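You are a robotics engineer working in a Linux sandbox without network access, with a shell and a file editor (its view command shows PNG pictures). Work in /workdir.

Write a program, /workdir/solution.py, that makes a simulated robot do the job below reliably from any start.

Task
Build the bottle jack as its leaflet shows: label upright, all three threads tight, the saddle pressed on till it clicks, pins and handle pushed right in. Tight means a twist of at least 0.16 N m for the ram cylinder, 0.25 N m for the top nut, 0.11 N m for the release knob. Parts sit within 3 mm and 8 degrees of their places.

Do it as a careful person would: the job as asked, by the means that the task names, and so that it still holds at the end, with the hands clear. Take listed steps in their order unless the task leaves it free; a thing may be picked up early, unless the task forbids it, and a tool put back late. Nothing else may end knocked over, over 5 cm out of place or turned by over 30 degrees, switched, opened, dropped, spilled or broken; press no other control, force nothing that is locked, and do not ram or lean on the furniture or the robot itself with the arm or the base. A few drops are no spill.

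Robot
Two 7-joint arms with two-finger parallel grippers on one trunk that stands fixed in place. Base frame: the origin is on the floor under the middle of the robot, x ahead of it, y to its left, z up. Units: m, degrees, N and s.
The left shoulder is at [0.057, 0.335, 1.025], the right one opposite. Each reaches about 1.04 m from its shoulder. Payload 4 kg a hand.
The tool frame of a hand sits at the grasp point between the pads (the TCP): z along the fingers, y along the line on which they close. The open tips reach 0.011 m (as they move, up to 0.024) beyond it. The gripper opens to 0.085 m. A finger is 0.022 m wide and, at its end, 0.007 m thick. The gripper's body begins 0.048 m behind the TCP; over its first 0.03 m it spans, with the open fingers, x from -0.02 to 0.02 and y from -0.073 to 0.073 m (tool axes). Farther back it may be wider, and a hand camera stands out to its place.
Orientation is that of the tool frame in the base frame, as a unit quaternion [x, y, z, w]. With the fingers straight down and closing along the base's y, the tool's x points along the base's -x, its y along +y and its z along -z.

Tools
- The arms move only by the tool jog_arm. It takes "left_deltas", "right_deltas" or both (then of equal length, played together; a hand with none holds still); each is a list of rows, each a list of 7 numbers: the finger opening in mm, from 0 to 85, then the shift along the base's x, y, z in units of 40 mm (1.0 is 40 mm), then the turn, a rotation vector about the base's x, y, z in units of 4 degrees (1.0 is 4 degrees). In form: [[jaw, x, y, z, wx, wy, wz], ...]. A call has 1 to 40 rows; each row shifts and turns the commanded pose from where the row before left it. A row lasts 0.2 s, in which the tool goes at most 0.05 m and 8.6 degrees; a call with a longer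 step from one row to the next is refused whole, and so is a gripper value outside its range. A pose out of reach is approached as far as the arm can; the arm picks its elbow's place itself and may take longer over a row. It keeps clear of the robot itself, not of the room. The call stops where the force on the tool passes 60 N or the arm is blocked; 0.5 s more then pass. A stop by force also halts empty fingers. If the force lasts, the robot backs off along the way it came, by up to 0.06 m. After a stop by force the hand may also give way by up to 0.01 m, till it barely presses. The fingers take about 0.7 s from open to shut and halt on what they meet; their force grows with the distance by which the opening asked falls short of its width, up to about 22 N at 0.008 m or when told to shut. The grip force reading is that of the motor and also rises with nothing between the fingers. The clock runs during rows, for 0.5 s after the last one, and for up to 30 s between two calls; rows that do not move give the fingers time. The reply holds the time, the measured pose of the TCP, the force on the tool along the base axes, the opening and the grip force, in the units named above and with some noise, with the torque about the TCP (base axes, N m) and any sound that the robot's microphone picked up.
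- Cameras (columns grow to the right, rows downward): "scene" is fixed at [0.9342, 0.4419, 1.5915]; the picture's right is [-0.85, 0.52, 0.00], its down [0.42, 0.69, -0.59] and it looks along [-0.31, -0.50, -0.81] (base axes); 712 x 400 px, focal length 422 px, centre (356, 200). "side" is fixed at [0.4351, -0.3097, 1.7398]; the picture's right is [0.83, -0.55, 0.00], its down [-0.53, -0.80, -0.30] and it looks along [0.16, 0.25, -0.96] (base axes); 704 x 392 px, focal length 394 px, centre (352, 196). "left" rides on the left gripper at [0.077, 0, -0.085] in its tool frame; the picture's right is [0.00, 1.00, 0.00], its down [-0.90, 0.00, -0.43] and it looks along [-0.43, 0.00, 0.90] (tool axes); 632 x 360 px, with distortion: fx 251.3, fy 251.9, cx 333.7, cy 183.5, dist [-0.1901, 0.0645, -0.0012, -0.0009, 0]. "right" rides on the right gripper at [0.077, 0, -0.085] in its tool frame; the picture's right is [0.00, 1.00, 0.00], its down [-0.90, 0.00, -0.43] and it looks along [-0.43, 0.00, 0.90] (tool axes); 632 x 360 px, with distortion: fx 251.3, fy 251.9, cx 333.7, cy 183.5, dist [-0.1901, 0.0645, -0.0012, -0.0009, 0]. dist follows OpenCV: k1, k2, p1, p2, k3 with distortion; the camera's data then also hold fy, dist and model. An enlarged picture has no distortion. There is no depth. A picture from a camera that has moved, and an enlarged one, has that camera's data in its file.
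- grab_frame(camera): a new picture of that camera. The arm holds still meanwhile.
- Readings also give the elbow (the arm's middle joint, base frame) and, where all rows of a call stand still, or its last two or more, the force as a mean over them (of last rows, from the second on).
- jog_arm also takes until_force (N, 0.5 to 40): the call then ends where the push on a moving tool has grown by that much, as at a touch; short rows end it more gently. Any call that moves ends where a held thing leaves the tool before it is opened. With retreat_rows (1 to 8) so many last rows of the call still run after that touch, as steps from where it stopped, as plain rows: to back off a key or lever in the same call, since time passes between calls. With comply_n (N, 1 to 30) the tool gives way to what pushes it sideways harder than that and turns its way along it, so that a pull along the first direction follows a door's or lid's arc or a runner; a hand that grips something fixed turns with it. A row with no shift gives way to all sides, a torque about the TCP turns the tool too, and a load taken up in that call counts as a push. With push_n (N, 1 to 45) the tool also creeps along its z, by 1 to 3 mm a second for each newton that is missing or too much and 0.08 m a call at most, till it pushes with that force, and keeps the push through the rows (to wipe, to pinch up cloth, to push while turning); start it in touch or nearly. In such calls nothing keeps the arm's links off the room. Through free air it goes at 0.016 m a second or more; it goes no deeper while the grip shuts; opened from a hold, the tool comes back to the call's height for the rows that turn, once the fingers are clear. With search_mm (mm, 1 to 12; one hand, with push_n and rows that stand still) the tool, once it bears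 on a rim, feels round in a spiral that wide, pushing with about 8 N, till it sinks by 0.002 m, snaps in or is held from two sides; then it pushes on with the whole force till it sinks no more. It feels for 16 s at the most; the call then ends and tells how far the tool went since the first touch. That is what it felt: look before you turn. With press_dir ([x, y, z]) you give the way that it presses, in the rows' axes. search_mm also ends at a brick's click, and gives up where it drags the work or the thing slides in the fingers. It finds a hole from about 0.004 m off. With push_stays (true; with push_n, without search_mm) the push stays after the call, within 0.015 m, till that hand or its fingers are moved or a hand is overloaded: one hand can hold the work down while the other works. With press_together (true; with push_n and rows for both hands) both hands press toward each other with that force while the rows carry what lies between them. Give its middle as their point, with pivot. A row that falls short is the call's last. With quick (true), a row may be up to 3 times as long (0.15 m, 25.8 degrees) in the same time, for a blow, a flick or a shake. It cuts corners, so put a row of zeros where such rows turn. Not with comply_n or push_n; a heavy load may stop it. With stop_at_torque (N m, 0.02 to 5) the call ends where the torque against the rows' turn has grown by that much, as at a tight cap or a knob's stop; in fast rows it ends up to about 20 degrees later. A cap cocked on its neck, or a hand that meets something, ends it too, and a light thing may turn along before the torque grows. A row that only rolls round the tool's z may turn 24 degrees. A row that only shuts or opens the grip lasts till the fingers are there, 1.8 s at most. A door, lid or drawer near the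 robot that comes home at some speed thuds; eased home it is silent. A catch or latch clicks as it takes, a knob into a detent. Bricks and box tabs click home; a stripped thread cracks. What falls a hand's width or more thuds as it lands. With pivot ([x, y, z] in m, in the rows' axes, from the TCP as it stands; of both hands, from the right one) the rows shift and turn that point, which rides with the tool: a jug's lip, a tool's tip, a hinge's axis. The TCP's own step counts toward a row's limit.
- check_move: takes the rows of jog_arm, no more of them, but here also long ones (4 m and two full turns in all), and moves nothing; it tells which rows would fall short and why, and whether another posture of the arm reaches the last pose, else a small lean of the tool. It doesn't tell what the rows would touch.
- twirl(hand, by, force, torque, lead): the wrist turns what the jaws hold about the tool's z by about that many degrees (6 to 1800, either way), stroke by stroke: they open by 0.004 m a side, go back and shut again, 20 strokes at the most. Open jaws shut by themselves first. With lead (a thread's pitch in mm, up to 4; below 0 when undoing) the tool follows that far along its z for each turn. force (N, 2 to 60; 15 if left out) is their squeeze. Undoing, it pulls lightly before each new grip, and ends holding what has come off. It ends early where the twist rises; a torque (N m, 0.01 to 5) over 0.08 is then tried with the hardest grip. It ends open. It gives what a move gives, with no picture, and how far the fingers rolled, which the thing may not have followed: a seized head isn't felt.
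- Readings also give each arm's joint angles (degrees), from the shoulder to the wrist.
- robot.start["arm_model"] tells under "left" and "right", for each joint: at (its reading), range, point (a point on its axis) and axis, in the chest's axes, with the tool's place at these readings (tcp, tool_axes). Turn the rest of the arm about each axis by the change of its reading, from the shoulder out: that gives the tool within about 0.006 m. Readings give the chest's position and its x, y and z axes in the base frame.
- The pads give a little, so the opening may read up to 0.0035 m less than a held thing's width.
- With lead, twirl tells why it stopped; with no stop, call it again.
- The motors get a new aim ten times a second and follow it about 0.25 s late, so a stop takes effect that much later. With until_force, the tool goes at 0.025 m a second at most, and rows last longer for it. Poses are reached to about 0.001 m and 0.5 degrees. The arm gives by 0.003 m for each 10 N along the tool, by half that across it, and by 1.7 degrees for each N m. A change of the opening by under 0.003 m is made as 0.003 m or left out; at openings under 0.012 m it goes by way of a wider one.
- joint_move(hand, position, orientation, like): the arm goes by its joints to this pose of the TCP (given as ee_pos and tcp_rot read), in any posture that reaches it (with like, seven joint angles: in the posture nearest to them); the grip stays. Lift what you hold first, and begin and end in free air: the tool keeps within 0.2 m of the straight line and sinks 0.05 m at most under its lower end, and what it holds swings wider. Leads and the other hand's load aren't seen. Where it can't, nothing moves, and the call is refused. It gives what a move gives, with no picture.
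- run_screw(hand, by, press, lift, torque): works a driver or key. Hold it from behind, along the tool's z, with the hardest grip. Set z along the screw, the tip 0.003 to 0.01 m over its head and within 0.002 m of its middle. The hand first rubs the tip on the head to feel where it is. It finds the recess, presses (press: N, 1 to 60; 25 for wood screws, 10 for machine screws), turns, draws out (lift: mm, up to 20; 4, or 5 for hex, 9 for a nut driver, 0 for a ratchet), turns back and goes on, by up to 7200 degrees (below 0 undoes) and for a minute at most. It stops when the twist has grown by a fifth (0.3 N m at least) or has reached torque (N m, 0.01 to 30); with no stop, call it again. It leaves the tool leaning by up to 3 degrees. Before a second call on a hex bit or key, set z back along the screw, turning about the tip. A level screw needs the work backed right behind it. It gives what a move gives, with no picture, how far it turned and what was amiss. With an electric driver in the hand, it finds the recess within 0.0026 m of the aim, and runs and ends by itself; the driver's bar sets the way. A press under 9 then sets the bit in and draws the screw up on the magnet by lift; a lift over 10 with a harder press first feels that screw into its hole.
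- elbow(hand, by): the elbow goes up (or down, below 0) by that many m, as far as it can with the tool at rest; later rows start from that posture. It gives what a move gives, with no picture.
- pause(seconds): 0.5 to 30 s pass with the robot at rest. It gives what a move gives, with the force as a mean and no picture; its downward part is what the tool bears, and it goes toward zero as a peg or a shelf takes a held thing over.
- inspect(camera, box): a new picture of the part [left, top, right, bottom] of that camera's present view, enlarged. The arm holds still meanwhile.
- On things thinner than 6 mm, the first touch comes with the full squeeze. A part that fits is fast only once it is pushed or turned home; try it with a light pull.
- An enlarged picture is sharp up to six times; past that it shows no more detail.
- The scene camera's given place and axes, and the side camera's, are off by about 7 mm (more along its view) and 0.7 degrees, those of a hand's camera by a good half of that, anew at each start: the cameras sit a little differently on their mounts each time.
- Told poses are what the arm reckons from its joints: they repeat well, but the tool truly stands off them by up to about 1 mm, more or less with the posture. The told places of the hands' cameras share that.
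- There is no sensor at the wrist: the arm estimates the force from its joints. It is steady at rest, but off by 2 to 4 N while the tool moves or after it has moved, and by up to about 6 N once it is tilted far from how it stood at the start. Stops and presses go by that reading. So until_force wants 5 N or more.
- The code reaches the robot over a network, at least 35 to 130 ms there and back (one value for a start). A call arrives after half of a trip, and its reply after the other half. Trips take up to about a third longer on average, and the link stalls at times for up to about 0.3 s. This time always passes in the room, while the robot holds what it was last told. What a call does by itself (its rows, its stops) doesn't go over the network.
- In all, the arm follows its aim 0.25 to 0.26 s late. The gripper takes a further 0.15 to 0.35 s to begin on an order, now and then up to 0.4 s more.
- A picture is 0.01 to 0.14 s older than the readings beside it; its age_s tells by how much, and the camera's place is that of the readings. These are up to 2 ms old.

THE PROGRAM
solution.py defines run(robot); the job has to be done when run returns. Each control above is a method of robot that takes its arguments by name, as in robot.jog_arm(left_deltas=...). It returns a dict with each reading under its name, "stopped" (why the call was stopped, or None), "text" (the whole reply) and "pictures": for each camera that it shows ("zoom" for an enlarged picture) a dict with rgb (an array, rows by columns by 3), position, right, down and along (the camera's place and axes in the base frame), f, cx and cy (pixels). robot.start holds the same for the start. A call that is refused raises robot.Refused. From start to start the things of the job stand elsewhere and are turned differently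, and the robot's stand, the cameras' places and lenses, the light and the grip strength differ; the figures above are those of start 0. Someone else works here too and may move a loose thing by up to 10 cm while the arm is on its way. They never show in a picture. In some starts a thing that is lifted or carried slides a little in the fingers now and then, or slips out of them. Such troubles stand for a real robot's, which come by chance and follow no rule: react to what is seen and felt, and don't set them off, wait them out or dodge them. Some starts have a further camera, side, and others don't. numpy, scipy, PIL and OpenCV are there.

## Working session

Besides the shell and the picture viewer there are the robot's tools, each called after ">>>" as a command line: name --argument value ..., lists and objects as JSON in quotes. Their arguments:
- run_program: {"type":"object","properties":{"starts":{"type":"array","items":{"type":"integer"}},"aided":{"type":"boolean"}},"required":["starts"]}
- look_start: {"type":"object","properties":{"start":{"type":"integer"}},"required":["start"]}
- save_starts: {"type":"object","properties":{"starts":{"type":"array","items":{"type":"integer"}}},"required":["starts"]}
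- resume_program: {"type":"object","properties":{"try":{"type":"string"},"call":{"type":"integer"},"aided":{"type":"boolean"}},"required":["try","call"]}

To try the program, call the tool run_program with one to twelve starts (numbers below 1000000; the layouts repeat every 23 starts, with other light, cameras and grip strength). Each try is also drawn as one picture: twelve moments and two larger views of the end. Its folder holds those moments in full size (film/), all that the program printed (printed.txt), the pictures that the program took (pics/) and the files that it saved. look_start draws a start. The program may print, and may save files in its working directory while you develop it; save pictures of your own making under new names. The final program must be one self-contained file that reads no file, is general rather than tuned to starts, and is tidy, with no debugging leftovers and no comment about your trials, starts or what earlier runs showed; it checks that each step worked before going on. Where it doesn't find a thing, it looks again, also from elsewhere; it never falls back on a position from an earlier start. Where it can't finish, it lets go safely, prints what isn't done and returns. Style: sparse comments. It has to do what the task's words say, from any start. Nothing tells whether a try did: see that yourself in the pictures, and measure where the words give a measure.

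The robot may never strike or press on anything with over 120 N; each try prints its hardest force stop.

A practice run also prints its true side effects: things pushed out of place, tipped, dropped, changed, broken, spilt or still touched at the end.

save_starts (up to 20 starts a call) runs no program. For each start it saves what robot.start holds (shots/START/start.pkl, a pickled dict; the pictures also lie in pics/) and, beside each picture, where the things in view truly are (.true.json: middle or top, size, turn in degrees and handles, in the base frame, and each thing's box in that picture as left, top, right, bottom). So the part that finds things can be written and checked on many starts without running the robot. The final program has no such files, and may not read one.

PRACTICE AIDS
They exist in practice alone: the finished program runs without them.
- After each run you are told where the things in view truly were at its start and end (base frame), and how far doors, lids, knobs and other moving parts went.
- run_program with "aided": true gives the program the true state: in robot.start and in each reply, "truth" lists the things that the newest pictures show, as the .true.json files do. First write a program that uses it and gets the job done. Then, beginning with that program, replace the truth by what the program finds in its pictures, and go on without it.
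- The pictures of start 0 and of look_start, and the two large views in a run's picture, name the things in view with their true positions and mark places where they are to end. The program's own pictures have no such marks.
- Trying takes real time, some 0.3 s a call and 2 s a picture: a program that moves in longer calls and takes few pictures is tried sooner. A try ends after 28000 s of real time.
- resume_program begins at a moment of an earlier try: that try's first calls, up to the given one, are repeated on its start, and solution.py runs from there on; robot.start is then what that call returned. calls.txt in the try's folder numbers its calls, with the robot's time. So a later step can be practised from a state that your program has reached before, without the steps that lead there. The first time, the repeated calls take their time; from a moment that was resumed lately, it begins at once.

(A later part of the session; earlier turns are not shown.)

```bash
cd /workdir && cat src/30_arm.py src/40_parts.py
```

```text
# ---------------------------------------------------------------- the arms

PARKS = {"left": (0.32, 0.48, 1.14), "right": (0.32, -0.35, 1.14)}


class Trouble(Exception):
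    """A step went wrong in a way that calls for a fresh look and another try."""


class Refusal(Trouble):
    """The robot declined a call and did not move."""


class Stuck(Exception):
    """The job cannot go on."""


def upright(point, heading):
    """The pose with the fingers straight down and the camera looking along heading."""
    return frame(point, np.cross(Z, heading), -Z)


def zyz(R, sign):
    return np.c_[np.arctan2(sign * R[:, 1, 2], sign * R[:, 0, 2]), sign * np.arccos(np.clip(R[:, 2, 2], -1, 1)),
                 np.arctan2(sign * R[:, 2, 1], -sign * R[:, 2, 0])]


class Linkage:
    """The kinematics of one arm, for many postures at once."""
    SWIVELS = np.radians([0, -15, 15, -35, 35, -60, 60])
    NEAREST, FARTHEST = 0.27, 0.729

    def __init__(self, model, chest):
        self.zero, self.range = np.array(model["at"]), np.array(model["range"])
        self.points, self.axes = apply(chest, model["point"]), unit(model["axis"]) @ chest[:3, :3].T
        self.tool = chest @ frame(model["tcp"], *model["tool_axes"][1:])
        (tool,), (points,), (axes,) = self.forward(np.zeros(7))
        self.signs, self.upright = np.sign(axes @ (Y + Z)), tool[:3, :3]
        self.shoulder = np.r_[points[0, :2], points[1, 2]]
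        self.upper, self.lower, self.hand = np.diff([*points[1::2, 2], tool[2, 3]])

    def forward(self, q):
        """The tool's poses, and the points and directions of the joints' axes."""
        angles = np.radians(np.atleast_2d(q) - self.zero)
        T, points, axes = np.tile(EYE, (len(angles), 1, 1)), [], []
        for point, axis, a in zip(self.points, self.axes, angles.T):
            points.append(T[:, :3, :3] @ point + T[:, :3, 3])
            axes.append(T[:, :3, :3] @ axis)
            step = np.tile(EYE, (len(angles), 1, 1))
            step[:, :3, :3] = Rotation.from_rotvec(np.outer(a, axis)).as_matrix()
            step[:, :3, 3] = point - step[:, :3, :3] @ point
            T = T @ step
        return T @ self.tool, np.stack(points, 1), np.stack(axes, 1)

    def wrist(self, T):
        return T[..., :3, 3] - self.hand * T[..., :3, 2] - self.shoulder

    def reach(self, T):
        return np.linalg.norm(self.wrist(T), axis=-1)

    def ideal(self, T, swivel, flip):
        """The closed solution for an arm whose axes meet in the shoulder and in the wrist."""
        n = unit(self.wrist(T))
        d = np.clip(self.reach(T), 0.15, self.upper + self.lower - 1e-4)
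        up = unit(Z - n * n[:, 2:])
        out = np.cos(swivel)[:, None] * up + np.sin(swivel)[:, None] * np.cross(n, up)
        lift = np.arccos((self.upper ** 2 + d ** 2 - self.lower ** 2) / (2 * self.upper * d))[:, None]
        bend = np.arccos((d ** 2 - self.upper ** 2 - self.lower ** 2) / (2 * self.upper * self.lower))
        x, z = np.sin(lift) * n - np.cos(lift) * out, np.cos(lift) * n + np.sin(lift) * out
        upper = np.stack([x, np.cross(z, x), z], 2)
        lower = upper @ Rotation.from_rotvec(np.outer(bend, Y)).as_matrix()
        hand = lower.transpose(0, 2, 1) @ T[:, :3, :3] @ self.upright.T
        lean = np.where((z[:, :2] * n[:, :2]).sum(1) < 0, -1, 1)
        return np.degrees(np.c_[zyz(upper, lean), bend, zyz(hand, flip)]) * self.signs

    def postures(self, poses):
        """The ways to take the tool through these poses with one kind of posture, and the strain of each."""
        swivel, flip = (a.ravel() for a in np.meshgrid(self.SWIVELS, (1, -1)))
        wanted = np.tile(poses, (len(swivel), 1, 1))
        aim = wanted.copy()
        for _ in range(3):
            q = self.ideal(aim, np.repeat(swivel, len(poses)), np.repeat(flip, len(poses)))
            miss = wanted[:, :3, 3] - self.forward(q)[0][:, :3, 3]
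            aim[:, :3, 3] += miss
        q = q.reshape(len(swivel), len(poses), 7)
        room = np.minimum(q - self.range[:, 0], self.range[:, 1] - q).min((1, 2))
        smooth = np.abs(np.diff(q, axis=1)).max((1, 2), initial=0) < 45
        ok = (np.abs(miss).reshape(len(q), -1).max(1) < 3 * MM) & (room > 8) & smooth & (np.abs(q[..., 4]).max(1) < 115)
        straight = np.maximum(20 - np.abs(q[:, :, 3::2]), 0).max((1, 2))
        strain = np.abs(q[..., 2]).max(1) / 60 + np.maximum(25 - room, 0) / 12 + straight / 10
        return q[ok], strain[ok]

    def easiest(self, T):
        postures, strain = self.postures([T])
        return postures[np.argsort(strain)[:2], 0]

    def bones(self, points):
        ends = points[:, [1, 3, 5, 6]]
        return np.concatenate([np.linspace(ends[:, k], ends[:, k + 1], 7, axis=1) for k in range(3)], 1)

    def raised(self, q, by):
        for _ in range(4):
            (tool,), (points,), (axes,) = self.forward(q)
            J = np.r_[np.cross(axes, pos(tool) - points).T, 0.15 * axes.T]
            q = q + np.degrees(J.T @ np.linalg.solve(J @ J.T + 0.004 * np.eye(6), np.r_[by / 4, 0, 0, 0]))
        return np.clip(q, self.range[:, 0] + 5, self.range[:, 1] - 5)


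class Arm:
    """One arm with its gripper and camera. The opening is in mm; aim is the pose last commanded."""

    def __init__(self, robot, name):
        start = robot.start
        self.robot, self.name, self.side = robot, name, 1 if name == "left" else -1
        self.linkage = Linkage(start["arm_model"][name], frame(start["chest position"], *start["chest axes"][1:]))
        self.lens, self.mount = start["pictures"][name], MOUNT
        self.load, self.held, self.hold, self.white = None, EYE, None, None
        self.engaged = self.clicked = False
        self.read(start)
        self.aim, self.jaw = self.T, min(self.opening, 85)
        self.park = upright(PARKS[name], X - 0.6 * self.side * Y)
        self.home, self.partner = self.linkage.easiest(self.park)[0], None

    def read(self, reply):
        self.T = shift(reply[f"{self.name}_ee_pos"])
        self.T[:3, :3] = Rotation.from_quat(reply[f"{self.name}_tcp_rot"]).as_matrix()
        self.q = np.array(reply[f"{self.name}_joint angles"])
        self.opening, self.squeeze = reply[f"{self.name}_opening"] / MM, reply[f"{self.name}_grip_force"]
        self.force = np.array(reply[f"{self.name}_contact_force"])
        self.stop, self.text = reply["stopped"] or "", reply["text"]
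        self.clicked |= bool(re.search("heard:.*(snap|click)", self.text))

    def order(self, control, aim, **arguments):
        try:
            self.read(getattr(self.robot, control)(**arguments))
        except self.robot.Refused as refusal:
            raise Refusal(f"{control} was refused: {refusal}") from None
        self.aim = self.T if self.stop or aim is None else aim
        if self.load and "left the tool" in self.stop:
            self.opening = self.robot.pause(seconds=1)[f"{self.name}_opening"] / MM
        if self.load and self.opening < 2:
            self.lose()

    def lose(self):
        part, self.load = self.load, None
        part.vanish(self.T @ self.held)
        raise Trouble(f"the {part.name} is no longer in the fingers")

    def jog(self, rows, aim, **options):
        rows = [[float(self.jaw), *map(float, row)] for row in rows]
        self.order("jog_arm", aim, **{f"{self.name}_deltas": rows}, **options)
        if "out of reach" in self.text:
            self.stop, self.aim = "fell short", self.T

    def grip(self, opening):
        self.jaw = min(opening, 85)
        self.jog([np.zeros(6)], self.aim)

    def glide(self, legs, touch=10):
        """Goes straight through the poses, each at its own mm a row, and tells whether nothing stopped it."""
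        rows, last = [], self.aim
        for T, step in legs:
            way, swing = pos(T) - pos(last), np.degrees(rotvec(T[:3, :3] @ last[:3, :3].T))
            count = int(np.ceil(max(norm(way) / (step * MM), norm(swing) / 5, 0.1)))
            rows += [(np.r_[way / 0.04, swing / 4] / count, blend(last, T, (k + 1) / count)) for k in range(count)]
            last = T
        for k in range(0, len(rows), 40):
            steps, poses = zip(*rows[k:k + 40])
            self.jog(steps, poses[-1], **({"until_force": touch} if touch else {}))
            if self.stop:
                return False
        return True

    def move(self, T, step=10, touch=None):
        return self.glide([(T, step)], touch)

    def bear(self, way, force, depth=np.inf):
        """Presses that way, harder and harder but not sideways, till it clicks or that force or depth is reached.
        Then it eases off and tells how many mm the tool went."""
        aim, start, rest, lead = self.aim, pos(self.T), self.force, np.zeros(3)
        self.clicked, gone, push = False, np.zeros(3), np.zeros(3)
        for _ in range(24):
            aside = gone + 0.3 * push
            lead += way * np.clip((force - way @ push) / 3, 1.5, 4) - 0.6 * (aside - way * (way @ aside))
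            self.move(shift(lead * MM) @ aim, 1.5)
            gone, push = (pos(self.T) - start) / MM, rest - self.force
            if self.stop or self.clicked or way @ gone > depth or way @ push > force:
                break
        self.move(shift(way * (way @ gone) * MM) @ aim, 4)
        return way @ gone

    def swing(self, q, T=None):
        """Goes to the posture q by the joints, in pieces short enough to keep to that line."""
        for like in np.linspace(self.q, q, int(np.abs(q - self.q).max() / 45) + 2)[1:-1]:
            self.assume(like)
        self.assume(q, T)

    def assume(self, q, T=None, halvings=3):
        T = self.linkage.forward(q)[0][0] if T is None else T
        try:
            self.order("joint_move", T, hand=self.name, position=pos(T).tolist(),
                       orientation=Rotation.from_matrix(T[:3, :3]).as_quat().tolist(), like=q.tolist())
        except Refusal:
            if halvings:
                self.assume((self.q + q) / 2, None, halvings - 1)
                self.assume(q, T, halvings - 1)
            else:
                self.move(T, 10, 15)
        if self.stop:
            raise Trouble(f"the {self.name} arm {self.stop}")

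    def slid_from(self, held):
        """Whether the held part now sits so differently in the fingers that the hand needs another stance."""
        distance, turned = apart(inv(held), inv(self.held))
        return not self.load.soft and (distance > 5 * MM or turned > 4)

    def rolled(self):
        found = re.search(r"rolled\D*?(\d+)", self.text)
        return max(int(found[1]), 30) if found else 100

    def fingers(self):
        pads, body = gripper(int(round(self.opening)))
        return [s.moved(self.T) for s in pads + body[:-3]]

    def bulk(self, q):
        (tool,), (points,), _ = self.linkage.forward(q)
        ends = [points[1], points[3], points[5], apply(tool, Z * 0.02)]
        return [tube(0, radius, -20, norm(b - a) / MM + 20, frame(a, unit(b - a)[[1, 2, 0]] * (1, -1, 2), b - a))
                for a, b, radius in zip(ends, ends[1:], (60, 55, 110))]

    def box(self, points, border):
        """The part of the camera's picture that holds these points of the tool frame, as far as it sees them."""
        c = apply(inv(self.mount), points)
        xy = np.clip(c[:, :2] / np.maximum(c[:, 2:], 0.01), -2, 2)
        r2, (k1, k2) = (xy ** 2).sum(1, keepdims=True), self.lens["dist"][:2]
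        size = np.array(self.lens["rgb"].shape[1::-1])
        uv = np.clip(xy * (1 + k1 * r2 + k2 * r2 ** 2) * self.lens["f"] + (self.lens["cx"], self.lens["cy"]), 0, size)
        half = size / 2 * np.clip(((np.ptp(uv, axis=0) + 2 * border) / size).max(), 1 / 6, 1)
        middle = np.clip((uv.min(0) + uv.max(0)) / 2, half, size - half)
        return [int(round(v)) for v in (*(middle - half), *(middle + half))]

    def enlarge(self, box):
        picture = self.robot.inspect(camera=self.name, box=box)["pictures"]["zoom"]
        self.T = frame(pos(self.T), *(camera_pose(picture) @ inv(MOUNT))[:3, 1:3].T)
        return View(picture, self.T @ self.mount, self.fingers(), self.white)

    def shoot(self, points, border=8):
        return self.enlarge(self.box(apply(inv(self.T), points), border))

    def shoot_load(self, way):
        """A picture of the held part without its background, which shifts as the hand goes that way and back."""
        box, here = self.box(apply(self.held, self.load.shape.hull), 22), self.aim
        self.move(shift(way) @ here, 8)
        other = self.enlarge(box)
        self.move(here, 8)
        view = self.enlarge(box)
        view.keep_shared(other)
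        return view

    def overlook(self, low, high):
        """A picture of the table between low and high, joined from enlarged ones."""
        xs, ys = (np.linspace(a, b, 4) for a, b in zip(low, high))
        patches = [np.array(list(product(xs[i:i + 2], ys[j:j + 2], [TABLE]))) for i, j in product(range(3), repeat=2)]
        view = mosaic([self.shoot(patch) for patch in patches], low, high, TABLE)
        self.white = view.white = view.neutral()
        return view

    def calibrate(self):
        """Finds how the camera truly sits on the hand from the pads in its pictures."""
        to_camera, shots = inv(MOUNT), []
        for opening in (85, 45, 12):
            self.grip(opening)
            edges = pad_faces(self.opening)
            view = self.shoot(apply(self.T, edges.at), 22)
            view.T = EYE
            edges = Edges(apply(to_camera, edges.at), edges.along @ MOUNT[:3, :3], edges.weight)
            shots.append((view, edges, [apply(to_camera, p) for p in pad_patches(self.opening)]))
        ticks = np.arange(-12, 12.1, 0.8) * MM
        shifts = np.stack(np.meshgrid(ticks, ticks, ticks[::2] * 1.4), -1).reshape(-1, 3)
        contrast = sum(sign * np.log(view.colours(shifts[:, None] + patch).mean(2) + 30).mean(1)
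                       for view, _, patches in shots for sign, patch in zip((1, -1), patches))
        found = solve(lambda T, spread: [match(view, T, edges, spread) for view, edges, _ in shots],
                      shift(shifts[contrast.argmax()]), slack(EYE, 4, 0.35), (0.8, 0.5, 0.3, 0.2, 0.15), 0.01)
        self.mount = MOUNT @ inv(found.T)
        return found.score > 0.4


# ---------------------------------------------------------------- the parts, their places and the ways to hold them

TABLE = 0.74
ROUND = range(0, 360, 15)
TILTS = range(-165, 181, 15)
MAKESHIFT = 3
STEEL = (GREY, BLACK)
SHINY = (*STEEL, TAN, YELLOW)
Hold = namedtuple("Hold", "T width gap spot cost dip", defaults=(EYE,))


def pinches(width, length, F, spins=(0,), offsets=(0,), bites=(3, 6, 10), sides=(-5, 0, 5), tilts=TILTS, gap=12, toll=0):
    """Ways to pinch a strip along F's z axis; the fingertips go past the aim by bite, tilted about the closing axis."""
    tip, found = tip_reach(width), []
    strip = np.outer(np.linspace(-0.5, 0.5, 61) * length * MM, Z)
    for spin, offset, bite, side, tilt in product(spins, offsets, bites, sides, tilts):
        T = mm(z=offset) @ turn(Z, spin) @ turn(Y, 180 - tilt) @ mm(side, 0, bite - tip)
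        x, _, z = apply(inv(T), strip).T / MM
        on = (abs(x) < 9) & (z < tip - 1) & (z > tip - 36)
        if on.mean() * length > 3.5:
            found.append(Hold(F @ T, width, gap, apply(F, strip[on].mean(0)), toll + 5 / (on.mean() * length) + abs(side) / 20))
    return found


def makeshifts(width, z0, z1, offsets=(0,), bites=(0, 2), **more):
    """Narrow pinches across a stretch of a part, good enough to get it out of a bad spot but not into the jack."""
    return pinches(width, z1 - z0, mm(z=(z0 + z1) / 2), offsets=offsets, bites=bites, gap=7, toll=MAKESHIFT, **more)


def endways(z0, z1, radius=0):
    """Such pinches between two faces of a round part, that far off its axis."""
    across = mm(0, -radius, (z0 + z1) / 2) @ turn(X, 90)
    return pinches(z1 - z0, 8, across, bites=(1, 3), tilts=(0,), gap=7, toll=MAKESHIFT)


def wall_pinches(radius):
    """Ways to take a ring's wall between the corners of the pads, which dip on to what it lies on.
    On a pedestal they close at a slant, so that one corner gets in between the ring and the spigot."""
    holds = []
    for slant, tilt, side in product((0, 30, 35), (25, 35, 45), (1, -1)):
        wall = mm(0, side * radius, 2) @ turn(X, -side * slant) @ mm(z=1)
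        tool = turn(Y, 180 + tilt) @ mm(11, 0, -tip_reach(4))
        dip = inv(tool) @ mm(0, side * slant / 30, -4.5) @ tool
        holds.append(Hold(wall @ tool, 4, 9, pos(wall), 0.5 * (slant == 30), dip))
    return holds


def pokes(top, tilts, opening):
    """Ways to set the fingertips on the trailing end of a part: flat if they are open, else with their front edge."""
    return [Hold(mm(z=top) @ turn(Y, 180 - tilt) @ mm(0 if opening else -11 * np.sign(tilt), 0, -tip_reach(opening)),
                 opening, 0, Z * top * MM, 0) for tilt in tilts]


def twists(width, tips, gap=10):
    return [Hold(mm(z=tips + tip_reach(width)) @ turn(Y, 180), width, gap, Z * tips * MM, 0)]


def suits(shape, hold):
    """Whether the part keeps out of the fingers' way and off the rest of the hand."""
    points = apply(inv(hold.T), shape.hull)
    x, y, z = points.T / MM
    beside = abs(y) - hold.width / 2
    in_way = (abs(x) < 12) & (beside > 0.9) & (beside < hold.gap / 2 + 7.5) & (z < tip_reach(hold.width))
    at_palm = (abs(x) < 32) & (z < -46)
    return not (in_way | at_palm).any() and clearance(points, gripper(round(hold.width))[1], 2 * MM).min() > 0.6 * MM


class Grips:
    """A set of holds, each of which may be taken at any of these spins about the part's z axis."""

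    def __init__(self, holds, spins=ROUND):
        self.holds = holds
        self.tools = np.array([turn(Z, a) for a in spins])[:, None] @ np.array([hold.T for hold in holds])
        self.spots = np.array([apply(turn(Z, a), [hold.spot for hold in holds]) for a in spins])
        self.costs = np.array([hold.cost for hold in holds])
        self.fit_for_jack = self.costs < MAKESHIFT
        self.corners = np.array([hand_corners(round(hold.width)) for hold in holds])

    def shun(self, failed):
        """Makes a hold that failed, and those like it, dearer."""
        gaps = np.array([apart(hold.T, failed.T) for hold in self.holds])
        self.costs = self.costs + np.exp(-((gaps / (6 * MM, 20)) ** 2).sum(1))


class Thing:
    """Something on the bench. Its rests are the ways that it can lie, each with the span of yaws that look different.
    A fit has to score more than bar to tell it from its empty seat."""
    soft = False

    def __init__(self, name, shape, rests, tints=STEEL, seat=None, bar=0.36):
        self.name, self.shape, self.tints, self.seat, self.bar = name, shape, tints, seat, bar
        self.rests = [(self.grounded(R), span) for R, span in rests]
        self.skin, self.T, self.fitted, self.askew, self.last, self.misses = shape.hull, None, False, False, None, []

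    def grounded(self, R):
        x, y, _ = apply(R, self.shape.centre)
        return shift(-x, -y, -apply(R, self.shape.hull)[:, 2].min()) @ R

    def discount(self, T):
        """What a score at T is worth after the times that the thing was sought there in vain."""
        return 0.8 ** sum(norm(miss - apply(T, self.shape.centre)) < 10 * MM for miss in self.misses)

    def vanish(self, T=None):
        """Notes that the thing is gone, and from where if it left the hand or the jack at T."""
        if T is not None or self.last is None:
            self.last = apply(self.T if T is None else T, self.shape.centre)
        self.T, self.fitted, self.askew = None, False, False

    @property
    def centre(self):
        return apply(self.T, self.shape.centre)

    @property
    def solids(self):
        return [] if self.T is None else self.shape.placed(self.T)


class Part(Thing):
    """A part of the jack. It goes down its z axis to goal, a pose on the base, and meets the part named into
    entry mm before that. It is let go at one of shorts mm before it, comes to rest drop mm before it and may sag."""

    def __init__(self, name, shape, rests, holds, goal, entry, shorts=(0,), into="base", spins=ROUND, clear=0,
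                 drop=0, sag=EYE, play=1.2, middle=None, overhang=25, soft=False, **known):
        super().__init__(name, shape, rests, **known)
        self.holds, self.spins, self.goal, self.into, self.soft = holds, spins, goal, into, soft
        self.entry, self.clear, self.shorts, self.overhang = entry, max(entry, clear), shorts, overhang
        self.drop, self.sag, self.play = drop, sag, play
        self.middle = shape.centre if middle is None else np.array(middle) * MM
        self.either_end, self.offered = shape is CYLINDER, False
        if soft:
            self.skin = circle(shape.solids[0].size[:2].mean(), 3.5 * MM, 60)

    @cached_property
    def grips(self):
        return Grips([hold for hold in self.holds() if self.soft or suits(self.shape, hold)], self.spins)

    @cached_property
    def leans(self):
        """Ways to lie propped on something, up to 45 degrees off a rest."""
        period = {NUT: 60, PLUNGER: 180, LEVER: 360}.get(self.shape, 0)
        step = np.clip(np.degrees(13 * MM / self.shape.radius), 7, 15)
        tilts = [t for t in np.arange(0, 181, step) if any(abs(t - angle(T[:3, 2], Z)) < 46 for T, _ in self.rests)]
        return [(self.grounded(turn(Y, tilt) @ turn(Z, spin)), 360 if tilt % 180 else period) for tilt in tilts
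                for spin in np.linspace(0, period, int(period * np.sin(np.radians(tilt)) / step) + 1, endpoint=False)]

    def reversed(self):
        return self.T @ turn(Y, 180, self.shape.centre)


def tipped(*degrees):
    return [(turn(Y, d), 360 if d % 180 else 0) for d in degrees]


def pin(name, seat, y):
    return Part(name, PIN, tipped(84.5, 180),
                lambda: pinches(16, 9, mm(z=35), offsets=(0, 3, 6), bites=(4, 6, 9), gap=9)
                + makeshifts(10, 1, 29, (-9, -3, 3), (2.5,), sides=(0,)) + endways(0, 40),
                mm(20.5, y, 85) @ turn(Y, -90), 30, (7, 12), drop=12, middle=(0, 0, 24), tints=(YELLOW,), bar=0.48,
                seat=("pump board", mm(-63, seat, 34.6) @ turn(Y, -90)))


def catalogue():
    """The boards, the base and the parts in the order of the leaflet."""
    flat, wood = [(EYE, 360)], (TAN, YELLOW, RED)
    lever_rests = flat + [(R, 360) for R in (turn(Y, 90), turn(Y, -90), turn(Y, 180), turn(X, 90), turn(X, -90))]
    return [
        Thing("seal board", SEAL_BOARD, flat, wood),
        Thing("pump board", PUMP_BOARD, flat, wood),
        Thing("base", BASE, flat, (RED,)),
        Part("release knob", KNOB, tipped(0, 62, 90, 180),
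             lambda: pinches(25, 10, mm(z=21.5)) + makeshifts(8, 2, 12) + endways(0, 27) + endways(16, 27, 8.6),
             mm(-43, -44, 17.5), 8, (3,), clear=10.5, drop=3, middle=(0, 0, 20), seat=("pump board", mm(98, 4, 6.5))),
        Part("O-ring", O_RING, tipped(0), lambda: wall_pinches(26),
             mm(z=19.8) @ turn(Z, 7.5), 20, (16,), soft=True, tints=(BLACK,), bar=0.42, seat=("seal board", mm(-91, -45, 27))),
        Part("ram cylinder", CYLINDER, tipped(90, 0),
             lambda: pinches(31.8, 112, mm(z=59), offsets=(0, 12, 24, 48), bites=(6, 10, 18), sides=(0,))
             + makeshifts(31.8, 3, 115, (-24, 0, 24), (2.5,), sides=(0,)),
             mm(z=16), 14, (4.5,), drop=4.5, overhang=18, seat=("seal board", mm(91, -46, 6))),
        Part("oil tank", TANK, tipped(0, 90, 180),
             lambda: pinches(55.6, 98, mm(z=50), ROUND, (0, 25, 42), (10,), (0,), range(-135, 136, 15), gap=16),
             mm(z=23), 8, spins=(0,), clear=111, tints=(RED, YELLOW, TAN), seat=("seal board", mm(88, 42, 18))),
        Part("ram", RAM, tipped(0, 90, 180),
             lambda: pinches(24, 146, mm(z=74.5), offsets=(-62, 0, 15, 52, 62), bites=(5, 10), sides=(0,))
             + makeshifts(24, 2, 147, (-20, 0, 20), (2.5,), sides=(0,)),
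             mm(z=16), 118, (0, 45), "ram cylinder", overhang=15, tints=SHINY, seat=("seal board", mm(8, 52, 6))),
        Part("top nut", NUT, [(EYE, 60), (turn(Y, 180), 0), *tipped(90)],
             lambda: pinches(44, 13, mm(z=19.5)) + pinches(56.4, 10, mm(z=6), (0, 15, 30, 45), toll=0.4),
             mm(z=123), 42, (4,), "ram", range(0, 360, 60), drop=4, seat=("seal board", mm(2, -40, 18) @ turn(Z, 30))),
        Part("wiper ring", WIPER, tipped(0), lambda: wall_pinches(14.6),
             mm(z=144.9), 20, (19, 21), "ram", soft=True, tints=(BLUE,), bar=0.42, seat=("seal board", mm(-79, 52, 27))),
        Part("saddle", SADDLE, tipped(0, 40, 90, 180),
             lambda: pinches(36, 9, mm(z=15), bites=(1.5, 3, 6)) + makeshifts(11.6, 0, 10) + endways(0, 20) + endways(10, 20, 11),
             mm(z=155), 10, (1,), "ram", drop=1, middle=(0, 0, 14), seat=("pump board", mm(99, 66, 8))),
        Part("plunger", PLUNGER, [(EYE, 180), (turn(Y, 180), 180), (turn(Y, 90), 360), (turn(X, 87), 360)],
             lambda: pinches(12, 22, mm(z=68), (90,), (0, 4)) + pinches(20, 20, mm(z=67.5), (0,), (0, 4), toll=0.5)
             + makeshifts(14, 1, 57, (0, 14), (2.5,), sides=(0,), spins=(0, 90)),
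             mm(0, -84, 16), 40, (0, 22), spins=(0, 180), middle=(0, 0, 46), tints=SHINY,
             seat=("pump board", mm(38, 65, 6))),
        Part("lever", LEVER, lever_rests,
             lambda: pinches(19, 56, mm(0, -15, 14) @ ALONG_Y, (90, 270), (-19, -9, 4, 18), (4, 8), (0,))
             + pinches(25.4, 56, mm(0, -15, 12.7) @ ALONG_Y, (0, 180), (-19, -9, 4, 18), (4,), (0,), toll=0.5)
             + pinches(22, 36, mm(0, -62, 13.5) @ ALONG_Y, range(0, 360, 30), (6,), (2.5,), (0,), gap=7, toll=MAKESHIFT),
             mm(0, -54, 74), 22, (0,), "plunger", (0,), play=0.7, middle=(0, -27, 14), seat=("pump board", mm(-24.5, 65, 18))),
        pin("post pin", 62, -54),
        pin("plunger pin", 4, -84),
        Part("handle", HANDLE, tipped(89),
             lambda: pinches(15.6, 113, mm(z=58), offsets=(7, 22, 34, 44), bites=(5, 8), sides=(0,), tilts=range(-135, 136, 15)),
             mm(0, -97.8, 87.5) @ turn(X, 90), 38.3, into="lever", sag=mm(y=-0.5) @ turn(X, 5), overhang=35, tints=(RED, *STEEL),
             seat=("pump board", mm(-95, -64.5, 37.9) @ ALONG_X))]


# Seen from the base: the leaflet on its easel, the things at the far end of the bench and the walls.
EASEL = block(0, 150, -310, 115, -20, 300, mm(205) @ turn(Y, 22))
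FRONT = -265
ROOM = [EASEL, *(tube(0, radius, -10, 26, mm(x, 432)) for x, radius in ((-140, 50), (-40, 31), (60, 27))),
        block(FRONT, 430, 500, 700, -10, 300), block(430, 600, -700, 700, -700, 1500),
        block(-700, 600, -700, -544, -700, 1500)]
```

```bash
cd /workdir && cat src/45_bench.py
```

```text
# ---------------------------------------------------------------- finding things

LOW, HIGH = (0.3, -0.58), (0.96, 0.48)
SURE, LIKELY, FAINT = 0.55, 0.42, 0.36


def lying(thing, T, askew=False, rise=0.25):
    return slack(shift(apply(T, thing.shape.centre)), *(((4, 4, 3), 6) if askew else ((4, 4, rise), (0.3, 0.3, 5))))


def levelled(T):
    return shift(*T[:2, 3], TABLE) @ turn(Z, yaw_of(T))


def nearest_fit(thing, starts, view, give, others, further=()):
    """The best fit from several starts; the first of them is preferred, the further ones are a last resort."""
    best = fit(thing.shape, starts[0], [view], give, others)
    for poses, spreads, enough, margin in ((starts, FINE, 0.65, 0.02), (further, COARSE, SURE, 0.12)):
        if best.score < enough:
            fits = [fit(thing.shape, T, [view], give, others, spreads) for T in poses]
            best = max([best, *fits], key=lambda f: f.score + margin * (f is best))
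    return best


def label_pose(T, views, others):
    """The tank's pose with its label toward -x and upright, and whether an end of the label was in sight."""
    degrees, heights = np.arange(0, 360, 2), np.arange(23.5, 77)
    normals = circle(1, 0, len(degrees))
    points = apply(T, (28 * normals + heights[:, None, None] * Z) * MM).reshape(-1, 3)
    yellow = np.zeros(len(points))
    for view in views:
        facing = (unit(view.eye - points) * np.tile(normals @ T[:3, :3].T, (len(heights), 1))).sum(1) > 0.2
        shows = facing & view.inside(view.project(points)[0]) & ~hidden(points, view.eye, [*view.screens, *others])
        r, g, b = ((view.colours(points) + 10) / view.white).T
        yellow += shows * ((g - b > 0.25 * r) * 1.0 - ((g < 0.65 * r) & (g - b < 0.15 * r)))
    windows = np.sign(yellow).reshape(len(heights), -1) @ (abs(wrap(degrees[:, None] - degrees)) < 63)
    votes = windows[6:-6].mean(0)
    likely = votes > votes.max() - 1.2
    middle = np.degrees(np.angle(np.exp(1j * np.radians(degrees[likely])).sum()))
    upright = (windows[-3:] - windows[:3]).mean(0)[votes.argmax()] > -15
    T = T @ turn(Z, middle + 180)
    return T if upright else T @ turn(X, 180, TANK.centre), likely.sum() < 6 and votes.max() > 6


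def socket_pose(T, view, others):
    """The ram's pose, turned end for end if the end in sight is not the one expected."""
    ends = [T, T @ turn(Y, 180, RAM.centre)]
    for k, face in enumerate(end @ mm(z=149) for end in ends):
        if unit(view.eye - pos(face)) @ face[:3, 2] > 0.35:
            found = fit(SOCKET, face, [view], slack(face, 1, 0.5), others, FINE)
            if found.length > 25 * MM and not 0.06 < found.score < 0.3:
                return ends[k if found.score > 0.06 else 1 - k]
    return T


class Bench:
    """What is known of the things on the bench. A thing's T is None while it is held or lost."""

    def __init__(self):
        self.things = {thing.name: thing for thing in catalogue()}
        self.fixtures = [thing for thing in self.things.values() if not isinstance(thing, Part)]
        self.parts = [thing for thing in self.things.values() if isinstance(thing, Part)]
        self.base, self.origin = self.things["base"], None

    def solids(self, *without):
        return [s for thing in self.things.values() if thing not in without for s in thing.solids]

    def obstacles(self, *without):
        return self.solids(*without) + [s.moved(self.origin) for s in ROOM if self.origin is not None]

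    def level(self, point):
        """The height of the top that lies under this point."""
        slabs = [thing.solids[0] for thing in self.fixtures if thing.T is not None]
        return max([s.high[2] for s in slabs if (abs(s.local(point)) < s.size)[:2].all()], default=TABLE)

    def put(self, thing, T):
        if thing is self.base and thing.T is not None:
            for part in self.parts:
                if part.fitted:
                    part.T = T @ inv(thing.T) @ part.T
        thing.T = T

    def inland(self, points):
        """How far the points are from the table's front edge."""
        return apply(inv(self.origin), points)[..., 0] - FRONT * MM

    def gap(self, thing, T):
        """How far the thing at T is from touching anything; well below zero where it cannot be."""
        hull, centre = apply(T, thing.shape.hull), apply(T, thing.shape.centre)
        if self.inland(centre) < 0 or clearance(apply(inv(self.origin), [centre]), ROOM, MM)[0] < 0:
            return -1
        twins = [other for other in self.parts if other is not thing and other.shape is thing.shape and other.T is not None]
        return min(clearance(hull, [*self.solids(thing), EASEL.moved(self.origin)], 0.02).min(), hull[:, 2].min() - TABLE,
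                   *(2 * norm(other.centre - centre) - 0.025 for other in twins))

    def appraise(self, thing, T, views, spreads, by_colour=False, askew=False):
        """Fits the thing in each view by itself and scores the mean pose by its edges, its colour and past misses."""
        others = self.solids(thing)
        if askew:
            T = fit(thing.shape, T, views, lying(thing, T, True), others, spreads[:3]).T
        fits = [fit(thing.shape, T, [view], lying(thing, T), others, spreads) for view in views]
        weights = np.array([f.length for f in fits]) + 1e-9
        score = np.average([f.score for f in fits], weights=weights)
        trust = weights * np.array([f.score + 0.01 for f in fits]) ** 4
        T = blend(fits[0].T, fits[-1].T, trust[-1] / trust.sum())
        if by_colour or thing.soft:
            score *= min(0.3 + np.mean(sum((view.tinted(thing, f.T, others) for f, view in zip(fits, views)), []) or [0]), 1)
        if askew:
            score *= np.clip(1.2 - abs(self.gap(thing, T)) / (15 * MM), 0, 1)
        return Fit(T, score * thing.discount(T), weights.sum())

    def claim(self, thing, mosaics):
        for view in mosaics:
            view.claim(thing.shape, self.appraise(thing, thing.T, [view], (2, 1)).T, self.solids(thing))

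    def stays(self, thing, mosaics):
        """Whether the thing plainly is where it was last seen."""
        if thing.T is None:
            return False
        found = self.appraise(thing, thing.T, mosaics, (3, 1.6, 0.9), askew=thing.askew)
        if found.score < 0.5 or norm(apply(found.T, thing.shape.centre) - thing.centre) > 5 * MM:
            return False
        self.claim(thing, mosaics)
        return True

    def identify(self, thing, candidates, mosaics, arms, needed, by_colour=False, askew=False):
        """Takes the candidate that enlarged pictures bear out best, if one is good enough, and gives its score."""
        ranked = sorted((self.appraise(thing, T, mosaics, (3, 1.6, 0.9), by_colour, askew) for T in candidates), key=lambda f: -f.score)
        best = None
        for rough in ranked[:4]:
            if rough.score < 0.25 or best and best.score > rough.score - 0.05:
                break
            views = mosaics if thing in self.fixtures else [arm.shoot(apply(rough.T, thing.shape.hull), 6) for arm in arms]
            found = rough if thing in self.fixtures else self.appraise(thing, rough.T, views, (2, 1, 0.6, 0.4), by_colour, askew)
            if found.score > (best.score if best else max(needed, thing.bar)):
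                best, seen = found, views
        if not best:
            return 0
        T = label_pose(best.T, seen, self.solids(thing))[0] if thing.shape is TANK else best.T
        self.put(thing, levelled(T) if thing in self.fixtures else T)
        thing.askew = askew
        self.claim(thing, mosaics)
        return best.score

    def revisit(self, part, mosaics, arms):
        """Looks for a part where it lay last and in its seat."""
        board, seat = self.things[part.seat[0]].T, part.seat[1]
        places = ([] if part.T is None or part.askew else [part.T]) + ([] if board is None else [board @ seat])
        if not self.identify(part, places, mosaics, arms, LIKELY) and part.T is not None:
            part.vanish()

    def resting(self, thing, mosaics, rest=0, level=TABLE):
        """Candidates for a thing that lies in one of its rests on a top at that level."""
        pose, span = thing.rests[rest]
        found = list(islice(hunt(thing, [(shift(z=level) @ pose, span)], mosaics, LOW, HIGH), 40))
        if thing in self.fixtures:
            return [T @ turn(Z, a, thing.shape.centre) for T in found[:3] for a in (0, 180)]
        return [T for T in found if abs(self.level(apply(T, thing.shape.centre)) - level) < 3 * MM and self.gap(thing, T) > -5 * MM][:8]

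    def leaning(self, part, near, mosaics):
        """Candidates for a part that is propped on something, near a point and up to 50 mm over it."""
        leans = [(shift(z=near[2] + 25 * MM) @ T, span) for T, span in part.leans]
        found = hunt(part, leans, mosaics, near[:2] - 0.085, near[:2] + 0.085, np.arange(-25, 26, 5) * MM)
        return list(islice((T for T in found if -6 * MM < self.gap(part, T) < 5 * MM), 16))

    def search(self, part, mosaics, arms, needed):
        """Looks for a part in every way that it can lie."""
        ways = product(range(len(part.rests)), (TABLE, TABLE + 18 * MM))
        resting = [T for rest, level in ways for T in self.resting(part, mosaics, rest, level)]
        leaning = [] if part.last is None else self.leaning(part, np.r_[part.last[:2], TABLE], mosaics)
        if part.soft and part.offered:
            leaning += self.leaning(part, pos(self.base.T @ part.goal), mosaics)
        score = self.identify(part, resting, mosaics, arms, needed, True)
        self.identify(part, leaning, mosaics, arms, max(score, needed) + 0.04, True, True)

    def survey(self, arms, due, needed):
        """Looks over the table from where the hands are; due is the part that may have dropped into its place."""
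        mosaics = [arm.overlook(LOW, HIGH) for arm in arms]
        for thing in self.fixtures:
            if not self.stays(thing, mosaics):
                self.identify(thing, self.resting(thing, mosaics), mosaics, arms, LIKELY, True)
        if self.base.T is None:
            return
        self.origin = self.base.T if self.origin is None else self.origin
        for part in self.parts:
            if part.fitted:
                self.claim(part, mosaics)
            elif part is due or not self.stays(part, mosaics):
                self.revisit(part, mosaics, arms)
        place = self.base.T @ due.goal @ due.sag
        if due.T is None and due.offered and not due.soft:
            due.fitted = self.identify(due, [place @ mm(z=due.drop)], mosaics, arms, SURE) > 0
        missing = sorted((part for part in self.parts if part.T is None), key=lambda part: -part.shape.radius)
        for part in missing:
            if part.last is None:
                self.identify(part, self.resting(part, mosaics), mosaics, arms, SURE, True)
        for part in missing:
            if part.T is None:
                self.search(part, mosaics, arms, needed if part is due else LIKELY)
        if due.offered and due.soft and due.T is not None:
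            due.fitted = norm((due.centre - pos(place))[:2]) < 4 * MM and abs(due.T[2, 2]) > 0.93
        elif due.offered and due.soft:
            due.T = place
            due.fitted = any(self.height(due, arm, range(0, 17, 4), 0.75) is not None for arm in arms)
            due.T = due.T if due.fitted else None

    def spot(self, arm, thing):
        """Measures a lying thing from close by."""
        view = arm.shoot(apply(thing.T, thing.shape.hull), 14)
        starts = [mm(x, y) @ thing.T for x, y in product((0, -3, 3), repeat=2)]
        starts += [thing.T @ turn(Z, a) for a in (20, 40) if thing.shape is NUT]
        found = nearest_fit(thing, starts, view, lying(thing, thing.T, thing.askew, 1.5), self.solids(thing))
        off_colour = thing.soft and np.mean(view.tinted(thing, found.T, []) or [1]) < 0.25
        if found.score < thing.bar * thing.discount(thing.T) or off_colour:
            thing.misses.append(thing.centre)
            thing.vanish()
            raise Trouble(f"the {thing.name} is not where it was seen")
        thing.T = socket_pose(found.T, view, self.solids(thing)) if thing.shape is RAM else found.T

    def fit_base(self, arm, others):
        view = arm.shoot(apply(self.base.T, BASE.hull))
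        flat = levelled(self.base.T)
        starts = [shift(way) @ flat for way in (0 * Z, *circle(4 * MM, 0, 4))]
        further = [shift(way) @ flat for way in (*circle(10 * MM, 0, 6), *circle(20 * MM, 0, 10))]
        give = slack(flat @ mm(0, -34, 20), (2, 2, 0.5), (0.2, 0.2, 2))
        return nearest_fit(self.base, starts, view, give, [*self.solids(self.base), *others], further)

    def spot_base(self, arm, others=()):
        """Measures the base anew; where this hand sees little of it, the other one has to see it in its place."""
        found = self.fit_base(arm, others)
        if found.score > LIKELY:
            moved = apart(found.T, self.base.T)[0] > 8 * MM
            self.put(self.base, found.T)
            if moved:
                self.spot_base(arm, others)
        elif found.length > 60 * MM:
            found = self.fit_base(arm.partner, [*others, *arm.fingers(), *arm.bulk(arm.q)[:2]])
            if found.score < FAINT or apart(found.T, self.base.T)[0] > 5 * MM:
                raise Trouble("the base is not where it was seen")

    def spot_load(self, arm, view):
        """Measures how the held part sits in the fingers, where it may have slid or swung."""
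        part, T = arm.load, arm.T @ arm.held
        if part.soft:
            pinch = arm.T @ mm(-10, 0, tip_reach(4) - 1)
            found = fit(part.shape, T, [view], slack(pinch, (1, 0.3, 1), (2.5, 2.5, 2.5)), (), (2.5, *FINE))
            arm.held = inv(arm.T) @ (found.T if found.score > FAINT else T)
            return True
        pinch = arm.T @ mm(z=tip_reach(arm.opening) - 7)
        found = fit(part.shape, T, [view], slack(pinch, (0.8, 0.3, 0.4), (0.4, 0.8, 0.4)), (), FINE)
        if found.score < 0.65:
            starts = [mm(z=-down) @ turn(arm.T[:3, 1], swing, pos(pinch)) @ T for down in (0, 3, 6, 10) for swing in (0, -7, 7)]
            loose = nearest_fit(part, starts, view, slack(pinch, (4, 0.4, 4), (0.6, 8, 1)), ())
            found = loose if loose.score > found.score + 0.07 else found
        if found.score > 0.25:
            arm.held = inv(arm.T) @ found.T
        return found.score > 0.25

    def spot_place(self, arm):
        """Measures where the held part is to go on the jack."""
        part = arm.load
        into, load = self.things[part.into], part.shape.placed(arm.T @ arm.held)
        self.spot_base(arm, load)
        mouth = apply(self.base.T @ part.goal @ mm(z=part.entry), circle(0.035, 0, 8))
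        view = arm.shoot(mouth, 12)
        give = slack(shift(mouth.mean(0)), (1, 1, 0.3), (0.3, 0.3, 0.3 if into is self.base else 1))
        if into.shape is LEVER:
            into.T = self.base.T @ into.goal
            give = slack(into.T, (0.7, 0.7, 0.25), (0.25, 0.5, 2))
        found = fit(into.shape, into.T, [view], give, self.solids(into) + load, (2, *FINE))
        seen = found.T if found.score > LIKELY else into.T
        if into.shape is LEVER:
            return seen @ inv(into.goal) @ part.goal
        return shift(apply(seen @ inv(into.T), mouth.mean(0)) - mouth.mean(0)) @ self.base.T @ part.goal

    def home(self, part):
        """The pose of a fitted part once it is right in."""
        place = self.base.T @ part.goal @ part.sag
        return frame(pos(place), part.T[:3, 1], place[:3, 2])

    def height(self, part, arm, around, black=0.6):
        """How many mm short of its place a fitted part is, looked for at these heights; None if it is not there."""
        place = self.home(part)
        view = arm.shoot(apply(place @ mm(z=np.mean(around)), part.shape.hull), 14)
        starts, others = [place @ mm(z=z) for z in around], self.solids(part)
        if part.soft:
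            fits = [Fit(T, np.mean(view.tinted(part, T, others, black) or [0]), 0) for T in starts]
        else:
            give = slack(place, (0.6, 0.6, 6), (1, 1, 15 if part.shape is NUT else 2))
            if part.shape is HANDLE:
                give = slack(place, (0.8, 0.8, 6), (5, 5, 1))
            fits = [fit(part.shape, T, [view], give, others, COARSE[part.shape is not HANDLE:]) for T in starts]
        found = max(fits, key=lambda f: f.score)
        if found.score < FAINT:
            return None
        part.T = socket_pose(found.T, view, others) if part.shape is RAM else found.T
        return (inv(place) @ found.T)[2, 3] / MM

    def free_spots(self, part, count):
        """Spots on the table, some way apart, with the most room round them."""
        grid = apply(self.origin, np.array(list(product(range(-215, 140, 20), range(-400, 330, 20), [12]))) * MM)
        space = np.minimum(clearance(grid, self.obstacles(part), 0.1), self.inland(grid))
        worth = space - 0.15 * np.hypot(grid[:, 0] - 0.5, grid[:, 1])
        spots = []
        for i in np.argsort(-worth):
            if len(spots) < count and space[i] > 0.035 and all(norm(grid[i, :2] - other) > 0.05 for other in spots):
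                spots.append(grid[i, :2])
        return spots
```

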